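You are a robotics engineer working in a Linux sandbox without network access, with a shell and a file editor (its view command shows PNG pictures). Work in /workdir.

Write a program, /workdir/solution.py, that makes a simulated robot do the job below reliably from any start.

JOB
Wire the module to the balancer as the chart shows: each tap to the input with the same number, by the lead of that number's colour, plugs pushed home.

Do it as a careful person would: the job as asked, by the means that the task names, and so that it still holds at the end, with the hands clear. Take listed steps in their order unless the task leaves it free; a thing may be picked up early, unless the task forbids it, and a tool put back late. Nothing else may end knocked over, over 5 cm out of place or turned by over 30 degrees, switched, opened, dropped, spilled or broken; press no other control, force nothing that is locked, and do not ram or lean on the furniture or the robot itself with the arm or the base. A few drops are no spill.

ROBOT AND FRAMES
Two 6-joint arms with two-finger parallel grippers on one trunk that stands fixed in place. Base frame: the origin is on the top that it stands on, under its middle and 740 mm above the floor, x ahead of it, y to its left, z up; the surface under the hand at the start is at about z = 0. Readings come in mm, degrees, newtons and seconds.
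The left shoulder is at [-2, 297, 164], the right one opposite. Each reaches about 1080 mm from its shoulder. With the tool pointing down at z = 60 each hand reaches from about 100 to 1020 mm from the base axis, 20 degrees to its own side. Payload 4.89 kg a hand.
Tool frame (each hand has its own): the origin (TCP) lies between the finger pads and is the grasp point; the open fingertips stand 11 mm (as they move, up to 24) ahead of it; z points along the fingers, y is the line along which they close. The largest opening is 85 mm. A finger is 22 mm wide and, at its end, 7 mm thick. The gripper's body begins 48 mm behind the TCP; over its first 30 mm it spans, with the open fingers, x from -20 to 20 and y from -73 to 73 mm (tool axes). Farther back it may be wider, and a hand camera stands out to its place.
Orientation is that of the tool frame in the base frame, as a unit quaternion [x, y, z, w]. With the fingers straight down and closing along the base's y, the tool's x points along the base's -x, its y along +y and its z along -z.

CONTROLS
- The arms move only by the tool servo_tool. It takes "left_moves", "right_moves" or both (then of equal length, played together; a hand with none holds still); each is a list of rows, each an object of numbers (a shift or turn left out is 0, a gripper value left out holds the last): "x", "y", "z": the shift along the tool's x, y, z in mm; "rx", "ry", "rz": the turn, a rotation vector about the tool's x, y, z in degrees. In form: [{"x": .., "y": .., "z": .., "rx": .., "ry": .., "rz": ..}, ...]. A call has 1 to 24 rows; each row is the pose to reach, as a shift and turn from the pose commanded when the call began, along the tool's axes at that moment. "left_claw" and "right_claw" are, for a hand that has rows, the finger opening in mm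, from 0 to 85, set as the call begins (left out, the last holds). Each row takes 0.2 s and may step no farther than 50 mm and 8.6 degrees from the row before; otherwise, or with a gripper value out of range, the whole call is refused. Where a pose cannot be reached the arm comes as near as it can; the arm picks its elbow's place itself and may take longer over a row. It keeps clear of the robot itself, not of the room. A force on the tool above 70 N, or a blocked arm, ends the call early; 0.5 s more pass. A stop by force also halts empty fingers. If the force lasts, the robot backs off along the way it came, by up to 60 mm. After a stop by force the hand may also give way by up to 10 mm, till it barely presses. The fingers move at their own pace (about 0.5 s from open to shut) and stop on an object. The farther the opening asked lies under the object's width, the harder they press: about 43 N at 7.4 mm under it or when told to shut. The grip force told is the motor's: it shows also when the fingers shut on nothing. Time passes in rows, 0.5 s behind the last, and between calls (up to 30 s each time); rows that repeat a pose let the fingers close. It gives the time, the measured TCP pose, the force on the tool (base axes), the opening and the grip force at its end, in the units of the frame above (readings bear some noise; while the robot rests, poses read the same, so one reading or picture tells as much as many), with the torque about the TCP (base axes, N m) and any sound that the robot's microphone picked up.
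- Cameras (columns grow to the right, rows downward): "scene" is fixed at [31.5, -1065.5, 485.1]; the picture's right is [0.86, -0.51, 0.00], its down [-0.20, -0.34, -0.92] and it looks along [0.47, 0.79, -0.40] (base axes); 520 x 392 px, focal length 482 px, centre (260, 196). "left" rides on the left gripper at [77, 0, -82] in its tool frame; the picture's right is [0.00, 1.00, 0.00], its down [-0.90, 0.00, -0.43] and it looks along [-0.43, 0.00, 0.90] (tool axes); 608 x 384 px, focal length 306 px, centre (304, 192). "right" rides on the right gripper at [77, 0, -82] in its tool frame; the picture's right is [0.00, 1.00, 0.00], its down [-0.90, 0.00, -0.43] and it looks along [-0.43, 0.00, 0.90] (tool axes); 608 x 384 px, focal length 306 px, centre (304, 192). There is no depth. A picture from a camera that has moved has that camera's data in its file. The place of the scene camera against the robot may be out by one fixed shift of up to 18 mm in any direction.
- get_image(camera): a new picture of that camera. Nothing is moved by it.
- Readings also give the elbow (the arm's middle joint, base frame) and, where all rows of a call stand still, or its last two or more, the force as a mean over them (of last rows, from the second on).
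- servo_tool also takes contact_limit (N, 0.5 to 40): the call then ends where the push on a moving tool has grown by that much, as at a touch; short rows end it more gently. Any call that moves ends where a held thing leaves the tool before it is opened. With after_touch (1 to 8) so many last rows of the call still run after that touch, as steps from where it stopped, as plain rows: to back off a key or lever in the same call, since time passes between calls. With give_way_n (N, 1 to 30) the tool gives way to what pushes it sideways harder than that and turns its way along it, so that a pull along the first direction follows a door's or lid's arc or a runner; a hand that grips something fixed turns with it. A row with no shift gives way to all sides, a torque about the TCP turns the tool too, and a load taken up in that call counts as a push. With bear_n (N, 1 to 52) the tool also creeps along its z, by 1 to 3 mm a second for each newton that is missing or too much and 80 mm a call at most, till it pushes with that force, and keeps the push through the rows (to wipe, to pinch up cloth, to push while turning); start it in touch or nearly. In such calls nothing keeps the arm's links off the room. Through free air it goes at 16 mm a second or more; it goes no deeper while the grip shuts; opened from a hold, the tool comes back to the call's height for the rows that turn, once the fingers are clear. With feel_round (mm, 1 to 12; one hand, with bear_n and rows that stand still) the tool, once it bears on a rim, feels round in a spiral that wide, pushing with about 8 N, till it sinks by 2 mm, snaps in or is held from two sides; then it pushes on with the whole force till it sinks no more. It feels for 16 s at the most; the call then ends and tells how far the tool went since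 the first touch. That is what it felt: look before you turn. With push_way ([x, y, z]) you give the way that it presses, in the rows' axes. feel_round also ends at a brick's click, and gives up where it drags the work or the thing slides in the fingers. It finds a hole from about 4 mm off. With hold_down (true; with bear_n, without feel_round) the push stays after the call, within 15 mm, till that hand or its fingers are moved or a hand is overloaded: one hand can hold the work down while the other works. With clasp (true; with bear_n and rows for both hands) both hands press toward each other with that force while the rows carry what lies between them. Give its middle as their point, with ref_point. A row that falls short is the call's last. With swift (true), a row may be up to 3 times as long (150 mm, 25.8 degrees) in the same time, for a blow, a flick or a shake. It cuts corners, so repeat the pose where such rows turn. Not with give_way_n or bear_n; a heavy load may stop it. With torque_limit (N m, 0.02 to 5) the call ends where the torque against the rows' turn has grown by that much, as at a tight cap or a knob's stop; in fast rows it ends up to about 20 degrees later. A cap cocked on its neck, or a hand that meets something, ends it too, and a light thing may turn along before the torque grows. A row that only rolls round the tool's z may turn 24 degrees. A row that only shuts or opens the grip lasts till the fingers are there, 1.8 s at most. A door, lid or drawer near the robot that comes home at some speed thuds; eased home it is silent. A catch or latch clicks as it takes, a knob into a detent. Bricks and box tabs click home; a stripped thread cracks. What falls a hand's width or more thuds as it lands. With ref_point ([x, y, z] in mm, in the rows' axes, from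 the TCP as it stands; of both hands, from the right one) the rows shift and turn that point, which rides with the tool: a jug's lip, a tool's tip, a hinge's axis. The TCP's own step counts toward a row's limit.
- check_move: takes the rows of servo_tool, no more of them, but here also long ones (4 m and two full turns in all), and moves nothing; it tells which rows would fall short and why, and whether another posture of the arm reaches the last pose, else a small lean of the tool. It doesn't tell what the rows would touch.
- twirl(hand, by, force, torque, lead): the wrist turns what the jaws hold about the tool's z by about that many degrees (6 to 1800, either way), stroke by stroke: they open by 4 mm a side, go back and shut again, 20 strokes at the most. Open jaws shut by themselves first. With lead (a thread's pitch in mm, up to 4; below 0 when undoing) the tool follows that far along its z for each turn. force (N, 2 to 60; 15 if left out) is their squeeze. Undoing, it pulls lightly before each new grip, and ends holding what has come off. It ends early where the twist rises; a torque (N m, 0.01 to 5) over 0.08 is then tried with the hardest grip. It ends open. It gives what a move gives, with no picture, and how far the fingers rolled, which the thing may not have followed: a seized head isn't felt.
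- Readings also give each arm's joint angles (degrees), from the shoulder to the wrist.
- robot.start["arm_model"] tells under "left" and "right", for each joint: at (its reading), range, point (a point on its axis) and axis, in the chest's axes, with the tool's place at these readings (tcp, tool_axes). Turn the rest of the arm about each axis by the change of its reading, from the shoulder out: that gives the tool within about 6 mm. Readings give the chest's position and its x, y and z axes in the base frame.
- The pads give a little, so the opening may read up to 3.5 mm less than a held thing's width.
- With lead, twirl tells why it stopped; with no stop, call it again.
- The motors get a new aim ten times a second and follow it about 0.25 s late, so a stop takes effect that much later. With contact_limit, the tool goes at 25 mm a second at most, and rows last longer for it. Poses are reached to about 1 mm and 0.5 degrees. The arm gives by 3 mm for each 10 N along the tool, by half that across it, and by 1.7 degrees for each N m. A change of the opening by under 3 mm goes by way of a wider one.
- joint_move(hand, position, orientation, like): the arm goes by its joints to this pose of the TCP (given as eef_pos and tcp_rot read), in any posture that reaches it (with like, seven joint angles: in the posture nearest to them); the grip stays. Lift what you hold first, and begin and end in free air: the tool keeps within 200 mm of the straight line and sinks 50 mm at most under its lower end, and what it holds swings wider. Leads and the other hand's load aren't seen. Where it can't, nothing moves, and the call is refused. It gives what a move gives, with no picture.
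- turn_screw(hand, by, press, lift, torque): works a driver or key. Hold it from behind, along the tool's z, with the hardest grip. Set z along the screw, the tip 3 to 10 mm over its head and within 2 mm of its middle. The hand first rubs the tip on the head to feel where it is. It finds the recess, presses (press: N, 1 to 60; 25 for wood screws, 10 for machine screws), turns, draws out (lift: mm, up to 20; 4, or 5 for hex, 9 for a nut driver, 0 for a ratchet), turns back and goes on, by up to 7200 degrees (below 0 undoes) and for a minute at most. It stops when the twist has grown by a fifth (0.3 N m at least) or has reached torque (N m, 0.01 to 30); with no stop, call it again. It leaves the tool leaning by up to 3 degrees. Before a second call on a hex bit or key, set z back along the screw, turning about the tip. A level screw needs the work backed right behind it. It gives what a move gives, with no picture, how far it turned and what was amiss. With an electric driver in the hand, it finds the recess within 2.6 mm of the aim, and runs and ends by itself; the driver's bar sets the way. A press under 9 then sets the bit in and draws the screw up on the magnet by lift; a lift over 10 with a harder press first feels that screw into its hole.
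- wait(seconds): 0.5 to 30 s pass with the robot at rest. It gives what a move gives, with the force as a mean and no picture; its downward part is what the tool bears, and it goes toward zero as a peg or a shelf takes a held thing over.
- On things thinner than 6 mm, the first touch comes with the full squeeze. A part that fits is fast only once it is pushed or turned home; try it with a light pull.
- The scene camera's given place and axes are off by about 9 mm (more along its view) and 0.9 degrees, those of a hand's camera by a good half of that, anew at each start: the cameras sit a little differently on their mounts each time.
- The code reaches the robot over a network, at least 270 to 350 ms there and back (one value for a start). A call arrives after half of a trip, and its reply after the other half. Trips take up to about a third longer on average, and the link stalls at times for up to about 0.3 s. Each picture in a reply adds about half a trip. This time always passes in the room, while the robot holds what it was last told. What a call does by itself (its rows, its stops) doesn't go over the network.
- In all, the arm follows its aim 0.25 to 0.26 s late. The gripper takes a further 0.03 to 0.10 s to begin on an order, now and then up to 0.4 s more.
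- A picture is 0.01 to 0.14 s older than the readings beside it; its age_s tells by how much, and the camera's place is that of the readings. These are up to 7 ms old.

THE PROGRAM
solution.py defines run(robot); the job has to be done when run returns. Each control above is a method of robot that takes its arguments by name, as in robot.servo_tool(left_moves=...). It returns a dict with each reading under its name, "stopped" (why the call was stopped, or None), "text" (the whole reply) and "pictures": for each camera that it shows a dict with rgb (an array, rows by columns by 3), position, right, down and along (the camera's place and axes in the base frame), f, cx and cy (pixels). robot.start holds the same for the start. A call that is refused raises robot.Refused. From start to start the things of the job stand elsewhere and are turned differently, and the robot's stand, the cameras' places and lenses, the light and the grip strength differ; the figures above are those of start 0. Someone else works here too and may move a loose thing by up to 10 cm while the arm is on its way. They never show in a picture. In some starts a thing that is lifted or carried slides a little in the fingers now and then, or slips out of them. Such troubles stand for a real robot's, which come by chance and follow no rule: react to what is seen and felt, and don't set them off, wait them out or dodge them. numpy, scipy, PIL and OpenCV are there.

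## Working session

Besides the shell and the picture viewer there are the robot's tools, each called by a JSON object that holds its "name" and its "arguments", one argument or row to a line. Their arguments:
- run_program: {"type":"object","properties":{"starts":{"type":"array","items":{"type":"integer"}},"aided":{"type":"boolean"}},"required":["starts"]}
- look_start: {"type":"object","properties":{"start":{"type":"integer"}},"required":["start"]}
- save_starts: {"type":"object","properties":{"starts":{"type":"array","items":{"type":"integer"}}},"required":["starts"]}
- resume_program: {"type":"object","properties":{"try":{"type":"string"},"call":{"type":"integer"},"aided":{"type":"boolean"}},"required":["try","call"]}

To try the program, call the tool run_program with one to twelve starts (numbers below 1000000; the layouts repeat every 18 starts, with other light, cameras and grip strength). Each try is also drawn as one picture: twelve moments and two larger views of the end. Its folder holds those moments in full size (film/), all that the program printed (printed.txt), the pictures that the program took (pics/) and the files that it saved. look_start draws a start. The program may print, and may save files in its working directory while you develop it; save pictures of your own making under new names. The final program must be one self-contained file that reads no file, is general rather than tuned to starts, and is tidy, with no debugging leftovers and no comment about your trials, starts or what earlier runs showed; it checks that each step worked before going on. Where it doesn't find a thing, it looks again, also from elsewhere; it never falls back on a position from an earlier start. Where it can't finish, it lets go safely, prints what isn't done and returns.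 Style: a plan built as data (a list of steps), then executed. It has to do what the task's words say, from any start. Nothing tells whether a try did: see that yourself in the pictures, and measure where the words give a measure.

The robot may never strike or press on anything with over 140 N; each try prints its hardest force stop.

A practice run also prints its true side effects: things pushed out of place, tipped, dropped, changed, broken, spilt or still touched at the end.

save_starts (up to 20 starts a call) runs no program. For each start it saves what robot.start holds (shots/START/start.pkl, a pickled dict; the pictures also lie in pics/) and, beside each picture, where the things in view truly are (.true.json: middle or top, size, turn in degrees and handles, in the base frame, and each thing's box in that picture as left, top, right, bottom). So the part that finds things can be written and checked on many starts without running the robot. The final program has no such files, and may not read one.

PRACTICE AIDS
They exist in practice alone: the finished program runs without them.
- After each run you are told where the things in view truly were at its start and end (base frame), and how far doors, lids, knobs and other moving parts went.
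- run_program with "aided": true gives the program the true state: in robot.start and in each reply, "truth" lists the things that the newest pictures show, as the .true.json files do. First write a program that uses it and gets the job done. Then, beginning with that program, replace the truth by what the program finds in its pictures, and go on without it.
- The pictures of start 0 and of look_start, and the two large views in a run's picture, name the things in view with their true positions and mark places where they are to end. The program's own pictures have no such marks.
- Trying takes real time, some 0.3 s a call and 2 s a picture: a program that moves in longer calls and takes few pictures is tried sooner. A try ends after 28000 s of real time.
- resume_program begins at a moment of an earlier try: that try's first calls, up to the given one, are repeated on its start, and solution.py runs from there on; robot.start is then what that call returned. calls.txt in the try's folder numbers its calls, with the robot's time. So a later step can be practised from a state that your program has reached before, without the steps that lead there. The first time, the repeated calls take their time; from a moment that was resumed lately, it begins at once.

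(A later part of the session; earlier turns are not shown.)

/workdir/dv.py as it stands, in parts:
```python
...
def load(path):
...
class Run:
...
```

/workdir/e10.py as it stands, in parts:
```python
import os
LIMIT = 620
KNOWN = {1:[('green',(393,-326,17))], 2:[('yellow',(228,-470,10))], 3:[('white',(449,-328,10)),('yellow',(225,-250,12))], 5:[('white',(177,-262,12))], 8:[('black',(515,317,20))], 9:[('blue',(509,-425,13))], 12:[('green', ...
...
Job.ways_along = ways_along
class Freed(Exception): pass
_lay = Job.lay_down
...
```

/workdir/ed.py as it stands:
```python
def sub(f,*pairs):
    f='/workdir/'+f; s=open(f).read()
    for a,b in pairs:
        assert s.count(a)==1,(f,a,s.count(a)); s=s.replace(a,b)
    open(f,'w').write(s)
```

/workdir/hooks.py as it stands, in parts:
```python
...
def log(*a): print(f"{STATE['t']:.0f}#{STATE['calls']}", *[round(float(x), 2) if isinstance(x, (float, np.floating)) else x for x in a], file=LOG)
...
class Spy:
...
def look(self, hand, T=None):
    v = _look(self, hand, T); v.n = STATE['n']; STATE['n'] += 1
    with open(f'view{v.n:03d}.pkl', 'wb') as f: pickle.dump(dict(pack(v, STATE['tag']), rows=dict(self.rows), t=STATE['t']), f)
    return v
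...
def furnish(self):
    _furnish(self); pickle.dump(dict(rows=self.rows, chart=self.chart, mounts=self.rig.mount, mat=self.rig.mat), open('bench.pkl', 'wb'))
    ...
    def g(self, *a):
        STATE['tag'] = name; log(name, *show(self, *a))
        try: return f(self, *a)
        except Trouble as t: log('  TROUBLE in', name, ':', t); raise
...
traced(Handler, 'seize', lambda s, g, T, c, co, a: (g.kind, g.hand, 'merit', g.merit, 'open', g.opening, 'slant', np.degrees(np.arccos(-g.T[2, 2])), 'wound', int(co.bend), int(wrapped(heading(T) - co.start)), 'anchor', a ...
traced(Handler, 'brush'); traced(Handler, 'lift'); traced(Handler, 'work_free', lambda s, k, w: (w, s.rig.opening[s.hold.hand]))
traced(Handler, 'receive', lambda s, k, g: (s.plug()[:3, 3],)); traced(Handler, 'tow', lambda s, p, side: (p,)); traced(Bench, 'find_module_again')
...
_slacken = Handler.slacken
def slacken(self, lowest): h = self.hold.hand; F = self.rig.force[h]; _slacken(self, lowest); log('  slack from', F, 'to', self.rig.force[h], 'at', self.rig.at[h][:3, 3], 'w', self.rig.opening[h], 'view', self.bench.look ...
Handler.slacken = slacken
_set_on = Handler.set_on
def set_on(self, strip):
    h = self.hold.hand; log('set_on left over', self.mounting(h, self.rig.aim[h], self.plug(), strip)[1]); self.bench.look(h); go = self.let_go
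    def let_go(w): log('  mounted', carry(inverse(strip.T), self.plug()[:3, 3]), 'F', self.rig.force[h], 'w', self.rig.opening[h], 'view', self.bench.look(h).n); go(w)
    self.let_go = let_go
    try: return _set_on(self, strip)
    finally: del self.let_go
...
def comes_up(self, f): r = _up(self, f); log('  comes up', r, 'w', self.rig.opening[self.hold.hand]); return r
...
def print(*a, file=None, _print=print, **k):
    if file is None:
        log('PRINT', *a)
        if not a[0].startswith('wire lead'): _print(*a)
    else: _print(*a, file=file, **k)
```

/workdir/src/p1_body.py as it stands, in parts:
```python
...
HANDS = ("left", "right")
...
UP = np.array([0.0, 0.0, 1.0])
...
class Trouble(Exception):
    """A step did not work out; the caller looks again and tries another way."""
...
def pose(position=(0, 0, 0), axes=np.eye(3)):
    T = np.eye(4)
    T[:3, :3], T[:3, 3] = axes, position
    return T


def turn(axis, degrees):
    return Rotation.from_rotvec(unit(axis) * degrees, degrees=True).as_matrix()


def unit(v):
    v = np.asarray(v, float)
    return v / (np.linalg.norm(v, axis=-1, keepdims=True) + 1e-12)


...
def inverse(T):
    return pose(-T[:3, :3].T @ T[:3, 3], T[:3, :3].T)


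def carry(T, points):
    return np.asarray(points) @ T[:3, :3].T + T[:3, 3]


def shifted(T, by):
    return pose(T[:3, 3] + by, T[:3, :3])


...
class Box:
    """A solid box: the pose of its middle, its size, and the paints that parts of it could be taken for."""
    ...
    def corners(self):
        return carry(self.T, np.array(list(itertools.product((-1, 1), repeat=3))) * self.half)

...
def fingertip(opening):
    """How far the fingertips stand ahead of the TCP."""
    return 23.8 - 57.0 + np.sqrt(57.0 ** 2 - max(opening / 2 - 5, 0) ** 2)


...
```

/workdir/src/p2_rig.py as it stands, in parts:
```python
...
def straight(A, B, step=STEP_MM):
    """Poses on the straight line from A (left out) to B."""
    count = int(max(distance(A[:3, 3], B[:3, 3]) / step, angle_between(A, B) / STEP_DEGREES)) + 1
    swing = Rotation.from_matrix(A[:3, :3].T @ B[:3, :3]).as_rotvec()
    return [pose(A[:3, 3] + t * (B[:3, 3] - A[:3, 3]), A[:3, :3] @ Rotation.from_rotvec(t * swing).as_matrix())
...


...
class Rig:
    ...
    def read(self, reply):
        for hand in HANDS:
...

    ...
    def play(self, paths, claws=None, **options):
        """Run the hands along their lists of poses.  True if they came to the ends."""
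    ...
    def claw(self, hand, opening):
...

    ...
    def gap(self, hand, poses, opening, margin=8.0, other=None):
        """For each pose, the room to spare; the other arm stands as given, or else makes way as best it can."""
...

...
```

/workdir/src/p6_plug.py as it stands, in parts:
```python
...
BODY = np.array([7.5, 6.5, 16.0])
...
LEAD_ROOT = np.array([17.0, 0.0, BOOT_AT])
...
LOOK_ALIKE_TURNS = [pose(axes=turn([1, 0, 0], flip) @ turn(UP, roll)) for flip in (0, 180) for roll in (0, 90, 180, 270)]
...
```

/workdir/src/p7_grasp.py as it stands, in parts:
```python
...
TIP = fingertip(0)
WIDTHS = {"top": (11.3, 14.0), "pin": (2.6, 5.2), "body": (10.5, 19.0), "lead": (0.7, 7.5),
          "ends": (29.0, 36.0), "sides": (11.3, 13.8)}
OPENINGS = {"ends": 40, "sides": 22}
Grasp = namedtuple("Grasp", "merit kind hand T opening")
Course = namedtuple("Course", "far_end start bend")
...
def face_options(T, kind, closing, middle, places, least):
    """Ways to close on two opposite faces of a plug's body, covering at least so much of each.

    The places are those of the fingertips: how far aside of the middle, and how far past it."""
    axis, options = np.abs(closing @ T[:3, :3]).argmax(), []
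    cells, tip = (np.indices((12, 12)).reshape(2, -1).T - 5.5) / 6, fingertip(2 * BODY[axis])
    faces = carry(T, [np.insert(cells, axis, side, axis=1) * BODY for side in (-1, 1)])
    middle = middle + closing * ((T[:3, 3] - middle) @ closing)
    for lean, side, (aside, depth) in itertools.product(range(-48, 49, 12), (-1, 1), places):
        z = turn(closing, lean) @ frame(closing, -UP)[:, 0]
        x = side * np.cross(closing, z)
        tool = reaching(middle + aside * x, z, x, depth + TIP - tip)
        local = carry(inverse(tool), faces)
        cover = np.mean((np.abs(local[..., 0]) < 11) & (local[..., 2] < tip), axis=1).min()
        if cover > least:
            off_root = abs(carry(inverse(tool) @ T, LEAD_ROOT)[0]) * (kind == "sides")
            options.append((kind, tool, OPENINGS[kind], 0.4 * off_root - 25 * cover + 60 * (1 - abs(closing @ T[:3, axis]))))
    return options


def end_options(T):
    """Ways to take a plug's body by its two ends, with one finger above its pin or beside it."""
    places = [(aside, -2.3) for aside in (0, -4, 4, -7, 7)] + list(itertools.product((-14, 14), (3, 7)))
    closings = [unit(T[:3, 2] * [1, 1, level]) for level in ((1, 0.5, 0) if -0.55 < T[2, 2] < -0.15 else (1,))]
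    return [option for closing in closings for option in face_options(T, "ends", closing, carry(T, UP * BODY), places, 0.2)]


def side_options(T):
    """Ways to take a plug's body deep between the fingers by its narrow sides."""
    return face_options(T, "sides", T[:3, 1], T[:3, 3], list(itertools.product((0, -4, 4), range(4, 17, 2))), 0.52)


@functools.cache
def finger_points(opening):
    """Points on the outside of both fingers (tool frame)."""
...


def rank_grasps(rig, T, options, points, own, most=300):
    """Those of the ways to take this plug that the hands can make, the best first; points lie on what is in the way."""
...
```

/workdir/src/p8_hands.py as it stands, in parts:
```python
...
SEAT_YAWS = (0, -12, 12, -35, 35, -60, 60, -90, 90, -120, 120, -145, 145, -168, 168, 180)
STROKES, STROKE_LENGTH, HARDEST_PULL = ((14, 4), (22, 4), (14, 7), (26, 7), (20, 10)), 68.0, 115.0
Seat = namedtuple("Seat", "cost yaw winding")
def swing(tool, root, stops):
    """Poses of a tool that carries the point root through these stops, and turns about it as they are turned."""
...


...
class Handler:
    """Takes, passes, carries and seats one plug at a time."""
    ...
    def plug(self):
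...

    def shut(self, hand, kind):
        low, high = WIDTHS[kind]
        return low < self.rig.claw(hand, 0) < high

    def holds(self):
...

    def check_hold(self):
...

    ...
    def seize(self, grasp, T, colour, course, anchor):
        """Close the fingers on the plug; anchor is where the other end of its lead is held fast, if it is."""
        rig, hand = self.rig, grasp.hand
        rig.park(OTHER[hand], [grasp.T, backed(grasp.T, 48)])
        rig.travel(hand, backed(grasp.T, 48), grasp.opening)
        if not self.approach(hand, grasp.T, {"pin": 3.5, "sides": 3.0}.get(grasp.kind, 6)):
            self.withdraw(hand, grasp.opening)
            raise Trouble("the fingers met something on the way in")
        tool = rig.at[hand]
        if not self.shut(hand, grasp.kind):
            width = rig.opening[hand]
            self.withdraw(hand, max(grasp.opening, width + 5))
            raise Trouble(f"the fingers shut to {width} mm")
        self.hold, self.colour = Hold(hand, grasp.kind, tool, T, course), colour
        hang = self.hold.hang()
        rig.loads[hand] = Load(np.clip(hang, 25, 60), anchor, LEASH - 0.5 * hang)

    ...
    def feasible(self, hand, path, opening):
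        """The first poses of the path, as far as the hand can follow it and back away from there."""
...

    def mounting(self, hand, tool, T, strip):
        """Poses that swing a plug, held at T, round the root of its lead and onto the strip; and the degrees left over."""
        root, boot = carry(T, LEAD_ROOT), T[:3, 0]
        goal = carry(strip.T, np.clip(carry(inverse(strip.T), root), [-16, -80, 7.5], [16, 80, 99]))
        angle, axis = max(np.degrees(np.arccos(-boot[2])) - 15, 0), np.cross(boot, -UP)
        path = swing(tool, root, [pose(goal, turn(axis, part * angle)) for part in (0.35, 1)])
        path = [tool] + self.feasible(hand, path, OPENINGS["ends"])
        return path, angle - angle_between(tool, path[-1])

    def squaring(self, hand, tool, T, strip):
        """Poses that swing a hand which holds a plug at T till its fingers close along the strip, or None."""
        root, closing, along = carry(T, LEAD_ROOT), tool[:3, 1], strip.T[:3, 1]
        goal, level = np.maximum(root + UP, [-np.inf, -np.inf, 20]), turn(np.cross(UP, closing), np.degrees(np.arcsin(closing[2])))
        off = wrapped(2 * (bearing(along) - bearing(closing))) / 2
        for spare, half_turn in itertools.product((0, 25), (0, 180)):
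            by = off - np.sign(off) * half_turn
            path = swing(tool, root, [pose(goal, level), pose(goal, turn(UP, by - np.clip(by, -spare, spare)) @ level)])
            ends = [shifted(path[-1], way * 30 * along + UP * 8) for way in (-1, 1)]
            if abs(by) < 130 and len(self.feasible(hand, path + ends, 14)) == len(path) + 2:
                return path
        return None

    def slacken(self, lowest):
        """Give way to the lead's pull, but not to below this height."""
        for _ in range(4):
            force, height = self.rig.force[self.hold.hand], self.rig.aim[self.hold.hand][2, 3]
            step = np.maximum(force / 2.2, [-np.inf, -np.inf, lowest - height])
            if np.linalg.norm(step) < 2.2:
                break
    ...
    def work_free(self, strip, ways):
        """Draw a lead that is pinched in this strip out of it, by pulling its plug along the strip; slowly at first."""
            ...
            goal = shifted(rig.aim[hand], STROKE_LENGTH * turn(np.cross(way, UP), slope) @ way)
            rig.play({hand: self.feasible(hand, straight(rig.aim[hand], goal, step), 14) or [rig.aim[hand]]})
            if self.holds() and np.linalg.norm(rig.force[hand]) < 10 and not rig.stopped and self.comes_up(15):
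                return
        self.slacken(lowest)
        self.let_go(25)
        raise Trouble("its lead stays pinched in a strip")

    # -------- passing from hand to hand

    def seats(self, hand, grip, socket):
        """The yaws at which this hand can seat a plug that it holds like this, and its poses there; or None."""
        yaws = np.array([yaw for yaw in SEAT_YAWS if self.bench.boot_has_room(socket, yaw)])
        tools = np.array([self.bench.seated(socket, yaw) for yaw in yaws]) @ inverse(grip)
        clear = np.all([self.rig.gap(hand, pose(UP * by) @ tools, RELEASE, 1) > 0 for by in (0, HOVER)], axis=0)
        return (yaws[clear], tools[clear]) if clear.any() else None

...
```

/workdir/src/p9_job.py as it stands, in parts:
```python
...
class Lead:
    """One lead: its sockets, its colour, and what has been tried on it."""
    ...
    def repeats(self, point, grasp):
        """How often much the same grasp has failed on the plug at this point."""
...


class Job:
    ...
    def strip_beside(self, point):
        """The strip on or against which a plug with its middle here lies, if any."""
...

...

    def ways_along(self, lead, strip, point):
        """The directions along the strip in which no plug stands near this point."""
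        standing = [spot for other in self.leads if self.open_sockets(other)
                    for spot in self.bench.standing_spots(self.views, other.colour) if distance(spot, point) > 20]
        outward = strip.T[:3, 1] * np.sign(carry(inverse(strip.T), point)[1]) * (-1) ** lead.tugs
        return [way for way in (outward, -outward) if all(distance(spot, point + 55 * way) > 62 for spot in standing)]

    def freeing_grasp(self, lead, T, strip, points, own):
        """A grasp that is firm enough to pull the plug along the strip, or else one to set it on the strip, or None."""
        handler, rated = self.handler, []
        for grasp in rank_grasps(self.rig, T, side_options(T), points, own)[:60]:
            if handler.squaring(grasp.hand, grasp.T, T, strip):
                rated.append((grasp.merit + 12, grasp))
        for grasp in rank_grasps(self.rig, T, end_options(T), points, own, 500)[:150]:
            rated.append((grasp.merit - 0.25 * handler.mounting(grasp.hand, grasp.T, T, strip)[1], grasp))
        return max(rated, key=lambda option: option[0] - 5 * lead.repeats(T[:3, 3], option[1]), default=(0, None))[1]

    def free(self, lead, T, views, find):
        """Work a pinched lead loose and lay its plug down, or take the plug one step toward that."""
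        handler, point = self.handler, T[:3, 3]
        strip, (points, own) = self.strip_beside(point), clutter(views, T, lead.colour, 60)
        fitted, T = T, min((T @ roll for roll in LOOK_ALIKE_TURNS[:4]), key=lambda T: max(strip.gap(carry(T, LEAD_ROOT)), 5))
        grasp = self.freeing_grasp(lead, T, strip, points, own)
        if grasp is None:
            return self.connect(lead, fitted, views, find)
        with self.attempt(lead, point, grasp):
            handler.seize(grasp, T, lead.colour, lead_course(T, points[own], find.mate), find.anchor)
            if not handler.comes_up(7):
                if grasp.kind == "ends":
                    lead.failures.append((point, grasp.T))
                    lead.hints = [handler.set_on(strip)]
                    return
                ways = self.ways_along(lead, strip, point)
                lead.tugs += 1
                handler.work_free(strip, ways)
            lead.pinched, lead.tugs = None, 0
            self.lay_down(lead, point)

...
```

View /workdir/v/a.png

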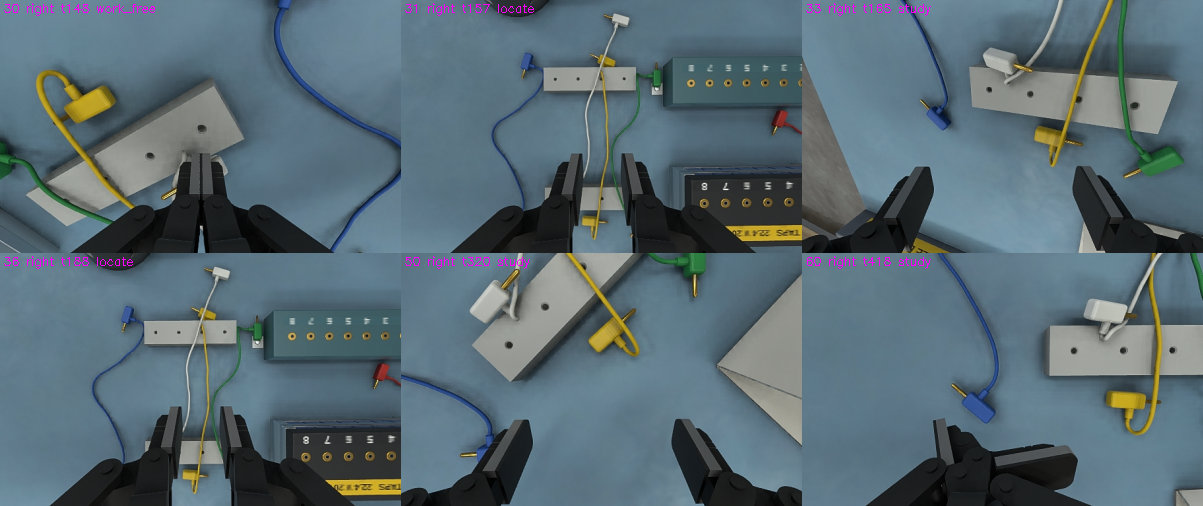

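```bash
cd /workdir && cp -r src src_v4 && python3 - <<'E'
from ed import sub
import re
sub('src/p7_grasp.py',
 ('''WIDTHS = {"top": (11.3, 14.0), "pin": (2.6, 5.2), "body": (10.5, 19.0), "lead": (0.7, 7.5),
          "ends": (29.0, 36.0), "sides": (11.3, 13.8)}
OPENINGS = {"ends": 40, "sides": 22}
''','''WIDTHS = {"top": (11.3, 14.0), "pin": (2.6, 5.2), "body": (10.5, 19.0), "lead": (0.7, 7.5), "ends": (27.0, 38.0)}
OPENINGS, SHUT_TO = {"ends": 40}, {"ends": 22}
'''),
 ('''            off_root = abs(carry(inverse(tool) @ T, LEAD_ROOT)[0]) * (kind == "sides")
            options.append((kind, tool, OPENINGS[kind], 0.4 * off_root - 25 * cover + 60 * (1 - abs(closing @ T[:3, axis]))))
''','''            options.append((kind, tool, OPENINGS[kind], 60 * (1 - abs(closing @ T[:3, axis])) - 25 * cover - 0.5 * depth))
'''),
 ('''list(itertools.product((-14, 14), (3, 7)))''','''list(itertools.product((-14, 14), (3, 6, 9)))'''),
 ('''def side_options(T):
    """Ways to take a plug's body deep between the fingers by its narrow sides."""
    return face_options(T, "sides", T[:3, 1], T[:3, 3], list(itertools.product((0, -4, 4), range(4, 17, 2))), 0.52)


''',''))
s=open('src/p8_hands.py').read()
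a=s.index('    def mounting('); b=s.index('    def slacken(')
s=s[:a]+'''    def squaring(self, hand, tool, T, strip):
        """Poses that lay a plug, held at T by its ends, level along the strip and against it; and the way its back points."""
        root, pin, along = carry(T, LEAD_ROOT), T[:3, 2], strip.T[:3, 1]
        way = -along * np.sign(pin @ along)
        axes = turn(np.cross(pin, -way), np.degrees(np.arccos(min(-pin @ way, 1))))
        squared = pose(root, axes) @ pose(-root) @ T
        rise = UP * max(13 - squared[2, 3], 0)
        inward = unit(np.minimum(squared[:3, 0], [1, 1, 0]))
        body = Box(shifted(squared, rise), 2 * BODY).corners()
        body = np.vstack([body[:, None] + t * (body - body[:, None]) for t in (0.25, 0.5)]).reshape(-1, 3)
        by = next((by for by in range(-6, 8) if strip.gap(body + by * inward).min() < 2), 0)
        return swing(tool, root, [pose(root + rise + by * inward, axes)]), way

    def stroke(self, hand, tool, way, slope, step):
        """The poses of a pull along this way, as far as the hand can make it."""
        goal = shifted(tool, STROKE_LENGTH * turn(np.cross(way, UP), slope) @ way)
        return self.feasible(hand, straight(tool, goal, step), 32)

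'''+s[b:]
a=s.index('    def set_on('); b=s.index('    # -------- passing from hand')
s=s[:a]+'''    def work_free(self, strip):
        """Draw a lead that is pinched in this strip out of it, by pulling its plug along the strip; slowly at first."""
        rig, hand = self.rig, self.hold.hand
        path, way = self.squaring(hand, rig.aim[hand], self.plug(), strip)
        rig.play({hand: path}, contact_limit=25)
        lowest, rig.peak_force = rig.aim[hand][2, 3], 0.0
        for slope, step in STROKES:
            self.check_hold()
            rig.play({hand: self.stroke(hand, rig.aim[hand], way, slope, step) or [rig.aim[hand]]})
            if self.holds() and np.linalg.norm(rig.force[hand]) < 10 and not rig.stopped and self.comes_up(15):
                return
            self.slacken(lowest)
            if rig.peak_force > HARDEST_PULL:
                break
        self.let_go(25)
        raise Trouble("its lead stays pinched in a strip")

'''+s[b:]
open('src/p8_hands.py','w').write(s)
sub('src/p8_hands.py',
 ('return low < self.rig.claw(hand, 0) < high','return low < self.rig.claw(hand, SHUT_TO.get(kind, 0)) < high'),
 ('{"pin": 3.5, "sides": 3.0}.get(grasp.kind, 6)','3.5 if grasp.kind in ("pin", "ends") else 6'),
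 ('((14, 4), (22, 4), (14, 7), (26, 7), (20, 10)), 68.0','((8, 4), (8, 4), (12, 7), (12, 7), (12, 10)), 72.0'))
s=open('src/p9_job.py').read()
a=s.index('    def ways_along('); b=s.index('    def free(')
s=s[:a]+'''    def freeing_grasp(self, lead, T, strip, points, own):
        """A grasp by the ends with which the plug can be pulled along the strip, or None."""
        handler, rated = self.handler, []
        for grasp in rank_grasps(self.rig, T, end_options(T), points, own, 500)[:150]:
            path, way = handler.squaring(grasp.hand, grasp.T, T, strip)
            if len(handler.feasible(grasp.hand, path, 32)) == len(path):
                reach = len(handler.stroke(grasp.hand, path[-1], way, 8, 9))
                rated.append((grasp.merit + 4 * reach - 5 * lead.repeats(T[:3, 3], grasp), grasp))
        return max(rated, key=lambda option: option[0], default=(0, None))[1]

'''+s[b:]
open('src/p9_job.py','w').write(s)
sub('src/p9_job.py', ('''                if grasp.kind == "ends":
                    lead.failures.append((point, grasp.T))
                    lead.hints = [handler.set_on(strip)]
                    return
                ways = self.ways_along(lead, strip, point)
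                lead.tugs += 1
                handler.work_free(strip, ways)
''','''                lead.tugs += 1
                handler.work_free(strip)
'''))
s=open('hooks.py').read()
a=s.index('_set_on = '); b=s.index('_up = ')
s=s[:a]+s[b:]
s=s.replace("lambda s, k, w: (w, s.rig.opening[s.hold.hand])","lambda s, k: (carry(inverse(k.T), s.plug()[:3, 3]), s.rig.opening[s.hold.hand], 'at', s.hold.grip[[0, 2], 3])")
open('hooks.py','w').write(s)
s=open('e10.py').read()
a=s.index('_ways = '); b=s.index('class Freed')
s=s[:a]+'''_stroke = Handler.stroke
def stroke(self, hand, tool, way, slope, step):
    path = _stroke(self, hand, tool, way, slope, step)
    if step == 4 and self.hold is not None and not STATE.get('probed') == STATE.get('seized'):
        STATE['probed'] = STATE['seized']; rig = self.rig; out = []; log('  squared', rig.at[hand][:3, 3], 'F', rig.force[hand], 'view', self.bench.look(hand).n); last = 0
        for n, T in enumerate(path):
            ok = rig.play({hand: [T]}); F = rig.force[hand]; f = np.linalg.norm(F); out.append(f'{-F @ way:.0f}/{F[0]:.0f}/{F[2]:.0f}w{rig.opening[hand]:.0f}')
            if f > 45 > last: out.append(f'v{self.bench.look(hand).n}')
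            last = max(last, f)
            if not ok or not self.holds(): break
        log('  probe', *out)
        return [] if rig.stopped else path[-1:]
    return path
Handler.stroke = stroke
_seize2 = Handler.seize
def seize(self, *a): STATE['seized'] = STATE['calls']; return _seize2(self, *a)
Handler.seize = seize
'''+s[b:]
s=s.replace('LIMIT = 620','LIMIT = 520')
open('e10.py','w').write(s)
E
cat > t34.py <<'E'
from dv import *
import time,sys
S=pickle.load(open('snags.pkl','rb'))
for name,colour,T,points,own,rows,ns in S:
    r=Run(name); r.b.rows=rows; r.b.furnish(); rig=r.rig; t=time.time()
    job=Job.__new__(Job); job.rig,job.bench=rig,r.b; H=job.handler=Handler(rig,r.b)
    if len(sys.argv)>1: points,own=points[own],own[own]
    strip=job.strip_beside(T[:3,3]); T=min((T @ roll for roll in LOOK_ALIKE_TURNS[:4]), key=lambda T: max(strip.gap(carry(T, LEAD_ROOT)), 5)); g=job.freeing_grasp(Lead(0,colour),T,strip,points,own); L=inverse(strip.T)@T
    print(name[1:3],name[9:],colour[:2],np.round(L[:3,3]),'pin',np.round(L[:3,2],1),end=' ')
    if g:
        c=carry(inverse(g.T)@T,[0,0,16]); path,way=H.squaring(g.hand,g.T,T,strip); E=inverse(strip.T)@path[-1]@inverse(g.T)@T
        print(g.hand[0],round(g.merit),'z',np.round(g.T[:3,2],1),'at %.0f %.0f'%(c[0],fingertip(32)-c[2]),'end',np.round(E[:3,3]),'%.1f'%E[2,0],'reach',len(H.stroke(g.hand,path[-1],way,8,9)))
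    else: print('none')
E
python3 build.py hooks.py e10.py; cat lib.py | head; timeout 500 python3 t34.py 2>&1 | cut -c1-140
```

```text
import glob as _g
for _p in sorted(_g.glob('/workdir/src/p*.py')): exec(compile(open(_p).read(),_p,'exec'))
17 1 gr [-34.   6.   3.] pin [ 0.2  0.9 -0.4] r -5 z [-0.  -0.2 -1. ] at -14 6 end [-31.   4.   1.] 0.3 reach 9
17 37 gr [-35.   6.   3.] pin [ 0.2  0.9 -0.4] r -4 z [-0.2 -0.2 -1. ] at -14 6 end [-31.   4.   1.] 0.2 reach 8
17 2 ye [-32.   9.  -2.] pin [ 0.1 -1.   0.1] r 15 z [-0.4 -0.1 -0.9] at -14 9 end [-32.  13.   1.] 0.3 reach 8
17 38 ye [-33.   9.  -2.] pin [ 0.2 -1.   0.1] r 15 z [-0.4 -0.2 -0.9] at -14 9 end [-32.  13.   1.] 0.3 reach 9
17 3 wh [-30. -47.  -2.] pin [-0.1  1.   0.1] r 0 z [-0.2  0.1 -1. ] at -14 6 end [-32. -47.   1.] 0.4 reach 9
17 3 ye [-34.  31.  -1.] pin [-0.3 -0.9  0.3] l -4 z [-0.1 -0.3 -1. ] at -14 3 end [-31.  27.   2.] 0.2 reach 9
17 21 wh [-31. -47.  -2.] pin [-0.1  1.   0.1] r 1 z [-0.4  0.1 -0.9] at -14 9 end [-32. -47.   1.] 0.4 reach 8
17 21 ye [-34.  31.  -1.] pin [-0.3 -0.9  0.3] l -11 z [-0.1 -0.3 -1. ] at -14 3 end [-31.  27.   2.] 0.1 reach 9
17 5 wh [-32. -33.  -1.] pin [-0.2 -1.   0.1] r -7 z [-0.6  0.  -0.8] at -14 6 end [-31. -35.   1.] 0.2 reach 9
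17 23 wh [-32. -33.  -1.] pin [-0.2 -1.   0.1] r -7 z [-0.6  0.  -0.8] at -14 6 end [-31. -35.   1.] 0.2 reach 9
17 9 bl [ 30. -46.  -1.] pin [ 0.  -1.  -0.1] r 3 z [ 0.4  0.1 -0.9] at 14 6 end [ 31. -46.   1.] 0.3 reach 9
17 45 bl [ 30. -46.   0.] pin [ 0.  -1.  -0.1] r 3 z [ 0.4  0.1 -0.9] at 14 6 end [ 32. -46.   1.] 0.3 reach 9
15 8 bl [36. 38.  8.] pin [-0.1 -0.9 -0.3] l 16 z [ 0.   0.3 -0.9] at 14 9 end [31. 41.  6.] -0.1 reach 9
15 12 gr [-32.  79.   3.] pin [ 0.4  0.9 -0. ] none
24 2 ye [-33.   9.   0.] pin [ 0.2 -1.  -0.1] r 14 z [-0.4  0.  -0.9] at -14 9 end [-30.  13.   1.] 0.1 reach 8
24 2 ye [-32.   9.   1.] pin [ 0.2 -1.  -0.2] r 14 z [-0.4 -0.1 -0.9] at -14 9 end [-31.  12.   1.] 0.1 reach 8
24 2 ye [-32.   8.   3.] pin [ 0.2 -0.9 -0.4] r 11 z [-0.4  0.1 -0.9] at -14 6 end [-30.  12.   1.] 0.1 reach 8
24 5 wh [-33. -31.   0.] pin [-0.3 -0.9  0.3] l -17 z [-0.1 -0.3 -0.9] at 14 3 end [-31. -34.   3.] 0.2 reach 8
24 5 wh [-33. -31.   0.] pin [-0.3 -0.9  0.4] l -17 z [-0.1 -0.4 -0.9] at 14 3 end [-30. -34.   4.] 0.1 reach 8
24 5 wh [-33. -31.   8.] pin [-0.2 -0.9  0.4] l -12 z [-0.3 -0.4 -0.9] at -14 9 end [-31. -35.  12.] -0.2 reach 8
24 9 bl [ 32. -44.  13.] pin [ 0.1 -1.  -0.2] r 16 z [-0.   0.1 -1. ] at 14 9 end [ 30. -44.  11.] -0.3 reach 9
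24 9 bl [ 18. -39.  23.] pin [ 0.6 -0.8  0.1] r 14 z [ 0.4  0.2 -0.9] at 14 9 end [ 23. -45.  22.] -0.8 reach 9
24 9 bl [ 17. -39.  23.] pin [ 0.6 -0.8  0.1] r 13 z [-0.1 -0.2 -1. ] at -14 6 end [ 23. -43.  21.] -0.9 reach 9
24 3 wh [-27. -47.  16.] pin [0.1 1.  0.2] r 15 z [-0.4  0.2 -0.9] at -14 9 end [-27. -46.  18.] -0.7 reach 9
24 3 wh [-30. -42.  21.] pin [ 0.   0.9 -0.3] r 16 z [-0.4 -0.3 -0.9] at -14 9 end [-28. -46.  18.] -0.4 reach 9
24 3 ye [-34.  32.  -0.] pin [-0.3 -0.9  0.3] l 9 z [-0.1 -0.3 -1. ] at -14 3 end [-31.  28.   3.] 0.2 reach 9
24 8 bl [37. 38.  9.] pin [-0.2 -0.9 -0.3] l 5 z [ 0.  0. -1.] at 4 -2 end [31. 42.  6.] -0.2 reach 9
24 8 bl [28. 35. 28.] pin [ 0.4 -0.6 -0.7] l 11 z [-0.7  0.3 -0.7] at 14 9 end [29. 46. 26.] -0.9 reach 9
24 1 gr [-36.   1.   6.] pin [ 0.1  0.9 -0.5] r 4 z [-0.  -0.3 -1. ] at -7 -2 end [-31.   1.   2.] 0.2 reach 9
```

```bash
cd /workdir && cat > t35.py <<'E'
from dv import *
S=pickle.load(open('snags.pkl','rb'))
name,colour,T,points,own,rows,ns=[s for s in S if s[0]=='015_start12'][0]
r=Run(name); r.b.rows=rows; r.b.furnish(); rig=r.rig
job=Job.__new__(Job); job.rig,job.bench=rig,r.b; H=job.handler=Handler(rig,r.b)
strip=job.strip_beside(T[:3,3]); print(strip.T[:3,3], T[:3,3], rows)
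for s in rig.solids:
    if s.gap(T[:3,3])<120: print(np.round(s.T[:3,3]), s.half)
opts=end_options(T); print(len(opts))
for k,tool,o,c in opts:
    cc=carry(inverse(tool)@T,[0,0,16])
    if abs(cc[0])>13 and tool[2,2]<-0.75:
        f=carry(tool,finger_points(40)); 
        print(np.round(tool[:3,2],1),'at %.0f %.0f'%(cc[0],fingertip(32)-cc[2]),'low %.1f'%f[:,2].min(),'room %.1f'%min(s.gap(f).min() for s in rig.solids),[round(float(rig.gap(h,tool,40,-1)[0])) for h in HANDS]) if f[:,2].min()>0 and strip.gap(f).min()>0 else 0
E
python3 t35.py | head -50
```

```text
[479.33 -80.6   12.  ] [447.13  -1.22  15.07] {'module': array([450.66, 180.63,   0.15]), 'balancer': array([274.47, 199.5 ,  -0.  ])}
[465. 183.  50.] [ 51. 128.  50.]
[479. -81.  12.] [21. 84. 12.]
178
[ 0.5 -0.3 -0.8] at -14 3 low 13.9 room 5.1 [-22, -22]
[ 0.5 -0.3 -0.8] at -14 6 low 11.4 room 2.6 [-21, -21]
[ 0.5 -0.3 -0.8] at -14 9 low 9.0 room 0.2 [-20, -20]
[ 0.5 -0.3 -0.8] at 14 3 low 13.9 room 5.1 [-22, -22]
[ 0.5 -0.3 -0.8] at 14 6 low 11.4 room 2.6 [-21, -21]
[ 0.5 -0.3 -0.8] at 14 9 low 9.0 room 0.2 [-20, -20]
[ 0.2 -0.1 -1. ] at 14 6 low 3.6 room 8.6 [-20, -20]
[ 0.2 -0.1 -1. ] at 14 9 low 0.7 room 9.0 [-21, -21]
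[ 0.2 -0.1 -1. ] at -14 6 low 3.6 room 8.6 [-20, -20]
[ 0.2 -0.1 -1. ] at -14 9 low 0.7 room 9.0 [-21, -21]
[-0. -0. -1.] at 14 3 low 11.7 room 10.6 [-14, -14]
[-0. -0. -1.] at 14 6 low 8.7 room 10.8 [-13, -13]
[-0. -0. -1.] at 14 9 low 5.7 room 10.9 [-16, -16]
[-0. -0. -1.] at -14 3 low 11.7 room 10.6 [-14, -14]
[-0. -0. -1.] at -14 6 low 8.7 room 10.8 [-13, -13]
[-0. -0. -1.] at -14 9 low 5.7 room 10.9 [-16, -16]
[-0.2  0.  -1. ] at 14 3 low 12.4 room 12.1 [-9, -9]
[-0.2  0.  -1. ] at 14 6 low 9.4 room 11.9 [-11, -11]
[-0.2  0.  -1. ] at 14 9 low 6.5 room 11.7 [-12, -12]
[-0.2  0.  -1. ] at -14 3 low 12.4 room 12.1 [-9, -9]
[-0.2  0.  -1. ] at -14 6 low 9.4 room 11.9 [-11, -11]
[-0.2  0.  -1. ] at -14 9 low 6.5 room 11.7 [-12, -12]
[-0.4  0.1 -0.9] at 14 3 low 13.1 room 13.1 [-20, -2]
[-0.4  0.1 -0.9] at 14 6 low 10.4 room 12.6 [-20, -2]
[-0.4  0.1 -0.9] at 14 9 low 7.6 room 12.1 [-20, -3]
[-0.4  0.1 -0.9] at -14 3 low 13.1 room 13.1 [-2, -2]
[-0.4  0.1 -0.9] at -14 6 low 10.4 room 12.6 [-2, -2]
[-0.4  0.1 -0.9] at -14 9 low 7.6 room 12.1 [-3, -3]
[-0.6  0.2 -0.8] at 14 3 low 13.9 room 12.5 [-37, 8]
[-0.6  0.2 -0.8] at 14 6 low 11.4 room 13.1 [-37, 7]
[-0.6  0.2 -0.8] at 14 9 low 9.0 room 12.6 [-37, 6]
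[-0.6  0.2 -0.8] at -14 3 low 13.9 room 12.5 [8, 8]
[-0.6  0.2 -0.8] at -14 6 low 11.4 room 13.1 [7, 7]
[-0.6  0.2 -0.8] at -14 9 low 9.0 room 12.6 [6, 6]
```

```bash
cd /workdir && python3 - <<'E'
from ed import sub
sub('src/p8_hands.py',
 ('''        return swing(tool, root, [pose(root + rise + by * inward, axes)]), way
''','''        paths = (swing(tool, root, [pose(root + rise + by * inward + ahead * way, axes)]) for ahead in (0, 7, 14))
        return next((path for path in paths if len(self.feasible(hand, path, 32)) == len(path)), []), way
'''),
 ('rig.play({hand: path}, contact_limit=25)','rig.play({hand: path or [rig.aim[hand]]}, contact_limit=35)'))
sub('src/p9_job.py', ('if len(handler.feasible(grasp.hand, path, 32)) == len(path):','if path:'))
E
python3 build.py hooks.py e10.py; timeout 500 python3 t34.py 2>&1 | cut -c1-140 | grep -E "^15|none"
```

```text
15 8 bl [36. 38.  8.] pin [-0.1 -0.9 -0.3] l 16 z [ 0.   0.3 -0.9] at 14 9 end [31. 41.  6.] -0.1 reach 9
15 12 gr [-32.  79.   3.] pin [ 0.4  0.9 -0. ] r 0 z [-0.6  0.2 -0.8] at 14 9 end [-31.  65.   3.] 0.2 reach 8
```

{"name": "run_program", "arguments": {
  "starts": [1,2,3,5,8,9,12]
}}

```text
start 1: the program ran to its end; ended at 241 s after 158 calls; force stops 1, the hardest at 74 N; side effects: none; picture: runs/027_start1/film.png
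truly, at the start (base frame, mm): black lead middle [288.0, 301.0, 16.0]; black plug middle [430.0, 251.0, 31.0], turned 90.0 degrees; black plug middle [164.0, 235.0, 7.0], turned 8.0 degrees; brown lead middle [287.0, 331.0, 15.0]; brown plug middle [430.0, 293.0, 31.0], turned 90.0 degrees; red lead middle [269.0, 188.0, 10.0]; red plug middle [356.0, 199.0, 7.0], turned 41.0 degrees; red plug middle [151.0, 150.0, 7.0], turned -149.0 degrees; orange lead middle [298.0, 238.0, 12.0]; orange plug middle [430.0, 209.0, 31.0], turned 90.0 degrees; orange plug middle [185.0, 183.0, 31.0], turned 57.0 degrees; yellow lead middle [377.0, -319.0, 19.0]; yellow plug middle [501.0, -306.0, 7.0], turned 117.0 degrees; yellow plug middle [210.0, -309.0, 31.0], turned 90.0 degrees; green lead middle [318.0, -304.0, 11.0]; green plug middle [397.0, -316.0, 12.0], turned -63.0 degrees
truly, at the end (base frame, mm): black lead middle [288.0, 301.0, 16.0]; black plug middle [430.0, 251.0, 31.0], turned 90.0 degrees; black plug middle [164.0, 235.0, 7.0], turned 8.0 degrees; brown lead middle [287.0, 331.0, 15.0]; brown plug middle [430.0, 293.0, 31.0], turned 90.0 degrees; brown plug middle [150.0, 283.0, 8.0], turned 55.0 degrees; red lead middle [269.0, 188.0, 10.0]; red plug middle [356.0, 199.0, 7.0], turned 41.0 degrees; red plug middle [151.0, 150.0, 7.0], turned -149.0 degrees; orange lead middle [298.0, 238.0, 12.0]; orange plug middle [430.0, 209.0, 31.0], turned 90.0 degrees; orange plug middle [185.0, 183.0, 31.0], turned 57.0 degrees; yellow lead middle [376.0, -326.0, 18.0]; yellow plug middle [498.0, -315.0, 7.0], turned 107.0 degrees; yellow plug middle [211.0, -309.0, 31.0], turned 84.0 degrees; green lead middle [339.0, -362.0, 18.0]

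start 2: the program ran to its end; ended at 202 s after 136 calls; force stops 0; side effects: none; picture: runs/027_start2/film.png
truly, at the start (base frame, mm): black lead middle [402.0, 141.0, 15.0]; black plug middle [530.0, 90.0, 7.0], turned 61.0 degrees; black plug middle [236.0, 93.0, 31.0], turned 129.0 degrees; brown lead middle [255.0, 162.0, 5.0]; brown plug middle [373.0, 85.0, 10.0], turned 92.0 degrees; brown plug middle [103.0, 160.0, 7.0], turned -22.0 degrees; red lead middle [407.0, 64.0, 13.0]; red plug middle [538.0, -7.0, 8.0], turned 161.0 degrees; red plug middle [303.0, 39.0, 7.0], turned 160.0 degrees; orange lead middle [314.0, 104.0, 19.0]; orange plug middle [480.0, 59.0, 31.0], turned 90.0 degrees; orange plug middle [215.0, 50.0, 12.0], turned -87.0 degrees; yellow lead middle [413.0, -466.0, 24.0]; yellow plug middle [543.0, -459.0, 7.0], turned 5.0 degrees; green lead middle [275.0, -349.0, 42.0]; blue lead middle [329.0, -660.0, 5.0]
truly, at the end (base frame, mm): black lead middle [402.0, 141.0, 15.0]; black plug middle [530.0, 90.0, 7.0], turned 61.0 degrees; black plug middle [236.0, 93.0, 31.0], turned 129.0 degrees; brown lead middle [255.0, 162.0, 5.0]; brown plug middle [373.0, 85.0, 10.0], turned 92.0 degrees; brown plug middle [103.0, 160.0, 7.0], turned -22.0 degrees; red lead middle [407.0, 64.0, 13.0]; red plug middle [538.0, -7.0, 8.0], turned 161.0 degrees; red plug middle [303.0, 39.0, 7.0], turned 160.0 degrees; orange lead middle [314.0, 104.0, 19.0]; orange plug middle [480.0, 59.0, 31.0], turned 90.0 degrees; orange plug middle [215.0, 50.0, 12.0], turned -87.0 degrees; yellow lead middle [399.0, -452.0, 25.0]; yellow plug middle [524.0, -464.0, 7.0], turned 154.0 degrees; green lead middle [271.0, -352.0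, 42.0]; green plug middle [326.0, -285.0, 8.0], turned -173.0 degrees

start 3: the program ran to its end; ended at 380 s after 222 calls; force stops 0; side effects: none; picture: runs/027_start3/film.png
truly, at the start (base frame, mm): black lead middle [446.0, 332.0, 22.0]; black plug middle [564.0, 306.0, 7.0], turned -160.0 degrees; black plug middle [260.0, 301.0, 31.0], turned 90.0 degrees; brown lead middle [403.0, 402.0, 8.0]; brown plug middle [485.0, 419.0, 8.0], turned 7.0 degrees; red lead middle [424.0, 182.0, 4.0]; red plug middle [487.0, 171.0, 10.0], turned -26.0 degrees; red plug middle [343.0, 79.0, 7.0], turned 68.0 degrees; orange lead middle [401.0, 321.0, 15.0]; orange plug middle [545.0, 285.0, 7.0], turned -176.0 degrees; orange plug middle [260.0, 259.0, 31.0], turned 89.0 degrees; yellow lead middle [406.0, -256.0, 21.0]; yellow plug middle [531.0, -272.0, 7.0], turned -167.0 degrees; yellow plug middle [223.0, -257.0, 14.0], turned -60.0 degrees; green lead middle [377.0, -213.0, 21.0]; green plug middle [541.0, -188.0, 8.0], turned -133.0 degrees
truly, at the end (base frame, mm): black plug middle [564.0, 306.0, 7.0], turned -160.0 degrees; red lead middle [424.0, 182.0, 4.0]; red plug middle [343.0, 79.0, 7.0], turned 68.0 degrees; orange lead middle [401.0, 321.0, 15.0]; orange plug middle [545.0, 285.0, 7.0], turned -176.0 degrees; orange plug middle [260.0, 259.0, 31.0], turned 89.0 degrees; yellow lead middle [408.0, -257.0, 22.0]; yellow plug middle [532.0, -272.0, 7.0], turned 171.0 degrees; yellow plug middle [223.0, -257.0, 15.0], turned -68.0 degrees; green lead middle [377.0, -213.0, 21.0]; green plug middle [541.0, -188.0, 8.0], turned -133.0 degrees; green plug middle [248.0, -154.0, 8.0], turned -3.0 degrees; blue lead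 middle [365.0, -423.0, 6.0]; blue plug middle [526.0, -434.0, 7.0], turned -24.0 degrees; blue plug middle [231.0, -404.0, 7.0], turned -143.0 degrees; white lead middle [388.0, -299.0, 43.0]

start 5: the program ran to its end; ended at 288 s after 171 calls; force stops 0; side effects: none; picture: runs/027_start5/film.png
truly, at the start (base frame, mm): black lead middle [320.0, 410.0, 12.0]; black plug middle [430.0, 351.0, 31.0], turned 90.0 degrees; black plug middle [210.0, 351.0, 31.0], turned 90.0 degrees; brown lead middle [383.0, 424.0, 10.0]; brown plug middle [490.0, 370.0, 7.0], turned -149.0 degrees; brown plug middle [210.0, 393.0, 31.0], turned 90.0 degrees; red lead middle [367.0, 302.0, 18.0]; red plug middle [359.0, 233.0, 8.0], turned -35.0 degrees; red plug middle [263.0, 280.0, 7.0], turned 25.0 degrees; orange lead middle [370.0, 322.0, 18.0]; orange plug middle [504.0, 297.0, 7.0], turned -111.0 degrees; orange plug middle [210.0, 309.0, 31.0], turned 90.0 degrees; yellow lead middle [271.0, -248.0, 21.0]; yellow plug middle [430.0, -209.0, 31.0], turned 90.0 degrees; yellow plug middle [131.0, -208.0, 7.0], turned -20.0 degrees; green lead middle [272.0, -205.0, 20.0]
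truly, at the end (base frame, mm): black lead middle [320.0, 410.0, 12.0]; black plug middle [430.0, 351.0, 31.0], turned 90.0 degrees; black plug middle [210.0, 351.0, 31.0], turned 90.0 degrees; brown lead middle [383.0, 424.0, 10.0]; brown plug middle [490.0, 370.0, 7.0], turned -149.0 degrees; brown plug middle [210.0, 393.0, 31.0], turned 90.0 degrees; red lead middle [367.0, 302.0, 18.0]; red plug middle [359.0, 233.0, 8.0], turned -35.0 degrees; red plug middle [263.0, 280.0, 7.0], turned 25.0 degrees; orange lead middle [370.0, 322.0, 18.0]; orange plug middle [504.0, 297.0, 7.0], turned -111.0 degrees; orange plug middle [210.0, 309.0, 31.0], turned 90.0 degrees; yellow lead middle [263.0, -212.0, 21.0]; yellow plug middle [430.0, -209.0, 31.0], turned 76.0 degrees; yellow plug middle [109.0, -170.0, 7.0], turned 153.0 degrees; green lead middle [275.0, -180.0, 19.0]

start 8: the program ran to its end; ended at 200 s after 134 calls; force stops 0; side effects: none; picture: runs/027_start8/film.png
truly, at the start (base frame, mm): black lead middle [384.0, 354.0, 13.0]; black plug middle [516.0, 309.0, 17.0], turned 27.0 degrees; black plug middle [260.0, 301.0, 31.0], turned 90.0 degrees; brown lead middle [366.0, 348.0, 12.0]; brown plug middle [482.0, 400.0, 9.0], turned -32.0 degrees; brown plug middle [186.0, 292.0, 8.0], turned 9.0 degrees; red lead middle [434.0, 221.0, 11.0]; red plug middle [530.0, 183.0, 7.0], turned -115.0 degrees; red plug middle [392.0, 196.0, 7.0], turned 104.0 degrees; orange lead middle [395.0, 260.0, 24.0]; orange plug middle [543.0, 282.0, 7.0], turned -169.0 degrees; orange plug middle [228.0, 237.0, 25.0], turned 0.0 degrees; yellow lead middle [418.0, -312.0, 23.0]; yellow plug middle [543.0, -281.0, 7.0], turned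 -149.0 degrees; yellow plug middle [260.0, -259.0, 31.0], turned 90.0 degrees; green lead middle [437.0, -207.0, 29.0]
truly, at the end (base frame, mm): black lead middle [385.0, 351.0, 12.0]; black plug middle [515.0, 309.0, 19.0], turned 59.0 degrees; black plug middle [260.0, 301.0, 31.0], turned 90.0 degrees; brown lead middle [366.0, 347.0, 12.0]; brown plug middle [482.0, 400.0, 8.0], turned -32.0 degrees; brown plug middle [186.0, 292.0, 8.0], turned 9.0 degrees; red lead middle [434.0, 221.0, 11.0]; red plug middle [392.0, 196.0, 7.0], turned 105.0 degrees; orange lead middle [373.0, 248.0, 27.0]; orange plug middle [517.0, 258.0, 7.0], turned 97.0 degrees; orange plug middle [215.0, 232.0, 8.0], turned -4.0 degrees; yellow lead middle [418.0, -312.0, 23.0]; yellow plug middle [543.0, -281.0, 7.0], turned -149.0 degrees; yellow plug middle [260.0, -259.0, 31.0], turned 90.0 degrees; green lead middle [437.0, -207.0, 29.0]; green plug middle [548.0, -211.0, 7.0], turned 153.0 degrees

start 9: the program ran to its end; ended at 256 s after 132 calls; force stops 1, the hardest at 244 N; side effects: none; picture: runs/027_start9/film.png
truly, at the start (base frame, mm): black lead middle [336.0, 245.0, 16.0]; black plug middle [480.0, 201.0, 31.0], turned 90.0 degrees; black plug middle [191.0, 181.0, 8.0], turned 30.0 degrees; brown lead middle [247.0, 227.0, 16.0]; brown plug middle [363.0, 125.0, 10.0], turned 128.0 degrees; brown plug middle [116.0, 279.0, 7.0], turned -80.0 degrees; red lead middle [359.0, 116.0, 24.0]; red plug middle [523.0, 122.0, 8.0], turned 126.0 degrees; orange lead middle [370.0, 218.0, 12.0]; orange plug middle [480.0, 159.0, 31.0], turned 90.0 degrees; orange plug middle [260.0, 159.0, 31.0], turned 90.0 degrees; yellow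 lead middle [370.0, -418.0, 12.0]; yellow plug middle [480.0, -359.0, 31.0], turned 90.0 degrees; yellow plug middle [260.0, -359.0, 31.0], turned 90.0 degrees; green lead middle [416.0, -284.0, 18.0]; green plug middle [568.0, -338.0, 7.0], turned 108.0 degrees
truly, at the end (base frame, mm): black lead middle [336.0, 245.0, 16.0]; black plug middle [480.0, 201.0, 31.0], turned 90.0 degrees; black plug middle [191.0, 181.0, 8.0], turned 30.0 degrees; brown lead middle [247.0, 227.0, 16.0]; brown plug middle [363.0, 125.0, 10.0], turned 128.0 degrees; red lead middle [359.0, 116.0, 24.0]; red plug middle [523.0, 122.0, 8.0], turned 125.0 degrees; orange lead middle [370.0, 218.0, 12.0]; orange plug middle [480.0, 159.0, 31.0], turned 90.0 degrees; orange plug middle [260.0, 159.0, 31.0], turned 90.0 degrees; yellow lead middle [370.0, -418.0, 12.0]; yellow plug middle [480.0, -359.0, 31.0], turned 90.0 degrees; yellow plug middle [260.0, -359.0, 31.0], turned 90.0 degrees; green lead middle [416.0, -284.0, 18.0]; green plug middle [568.0, -338.0, 7.0], turned 109.0 degrees; green plug middle [316.0, -262.0, 7.0], turned -40.0 degrees

start 12: the program ran to its end; ended at 330 s after 178 calls; force stops 0; side effects: none; picture: runs/027_start12/film.png
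truly, at the start (base frame, mm): black lead middle [298.0, 507.0, 17.0]; black plug middle [480.0, 501.0, 31.0], turned 90.0 degrees; brown lead middle [354.0, 637.0, 5.0]; brown plug middle [526.0, 622.0, 7.0], turned 152.0 degrees; brown plug middle [211.0, 621.0, 7.0], turned -74.0 degrees; red lead middle [301.0, 458.0, 12.0]; red plug middle [371.0, 375.0, 7.0], turned 145.0 degrees; orange lead middle [311.0, 468.0, 21.0]; orange plug middle [480.0, 459.0, 31.0], turned 90.0 degrees; orange plug middle [214.0, 466.0, 9.0], turned -91.0 degrees; yellow lead middle [314.0, -86.0, 22.0]; yellow plug middle [480.0, -59.0, 31.0], turned 90.0 degrees; yellow plug middle [184.0, -62.0, 7.0], turned 83.0 degrees; green lead middle [333.0, 35.0, 23.0]; green plug middle [451.0, 8.0, 16.0], turned -36.0 degrees; green plug middle [192.0, 76.0, 7.0], turned 91.0 degrees
truly, at the end (base frame, mm): black lead middle [298.0, 507.0, 17.0]; black plug middle [480.0, 501.0, 31.0], turned 90.0 degrees; brown lead middle [354.0, 637.0, 5.0]; brown plug middle [526.0, 622.0, 7.0], turned 152.0 degrees; red lead middle [301.0, 458.0, 12.0]; red plug middle [371.0, 375.0, 7.0], turned 145.0 degrees; red plug middle [176.0, 407.0, 7.0], turned 4.0 degrees; orange lead middle [311.0, 468.0, 21.0]; orange plug middle [480.0, 459.0, 31.0], turned 90.0 degrees; orange plug middle [214.0, 466.0, 9.0], turned -91.0 degrees; yellow lead middle [316.0, -92.0, 21.0]; yellow plug middle [480.0, -59.0, 31.0], turned 99.0 degrees; green lead middle [364.0, 145.0, 104.0]; green plug middle [458.0, 135.0, 107.0], turned 98.0 degrees; green plug middle [275.0, 154.0, 62.0], turned 90.0 degrees; blue lead middle [323.0, -235.0, 3.0]
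```

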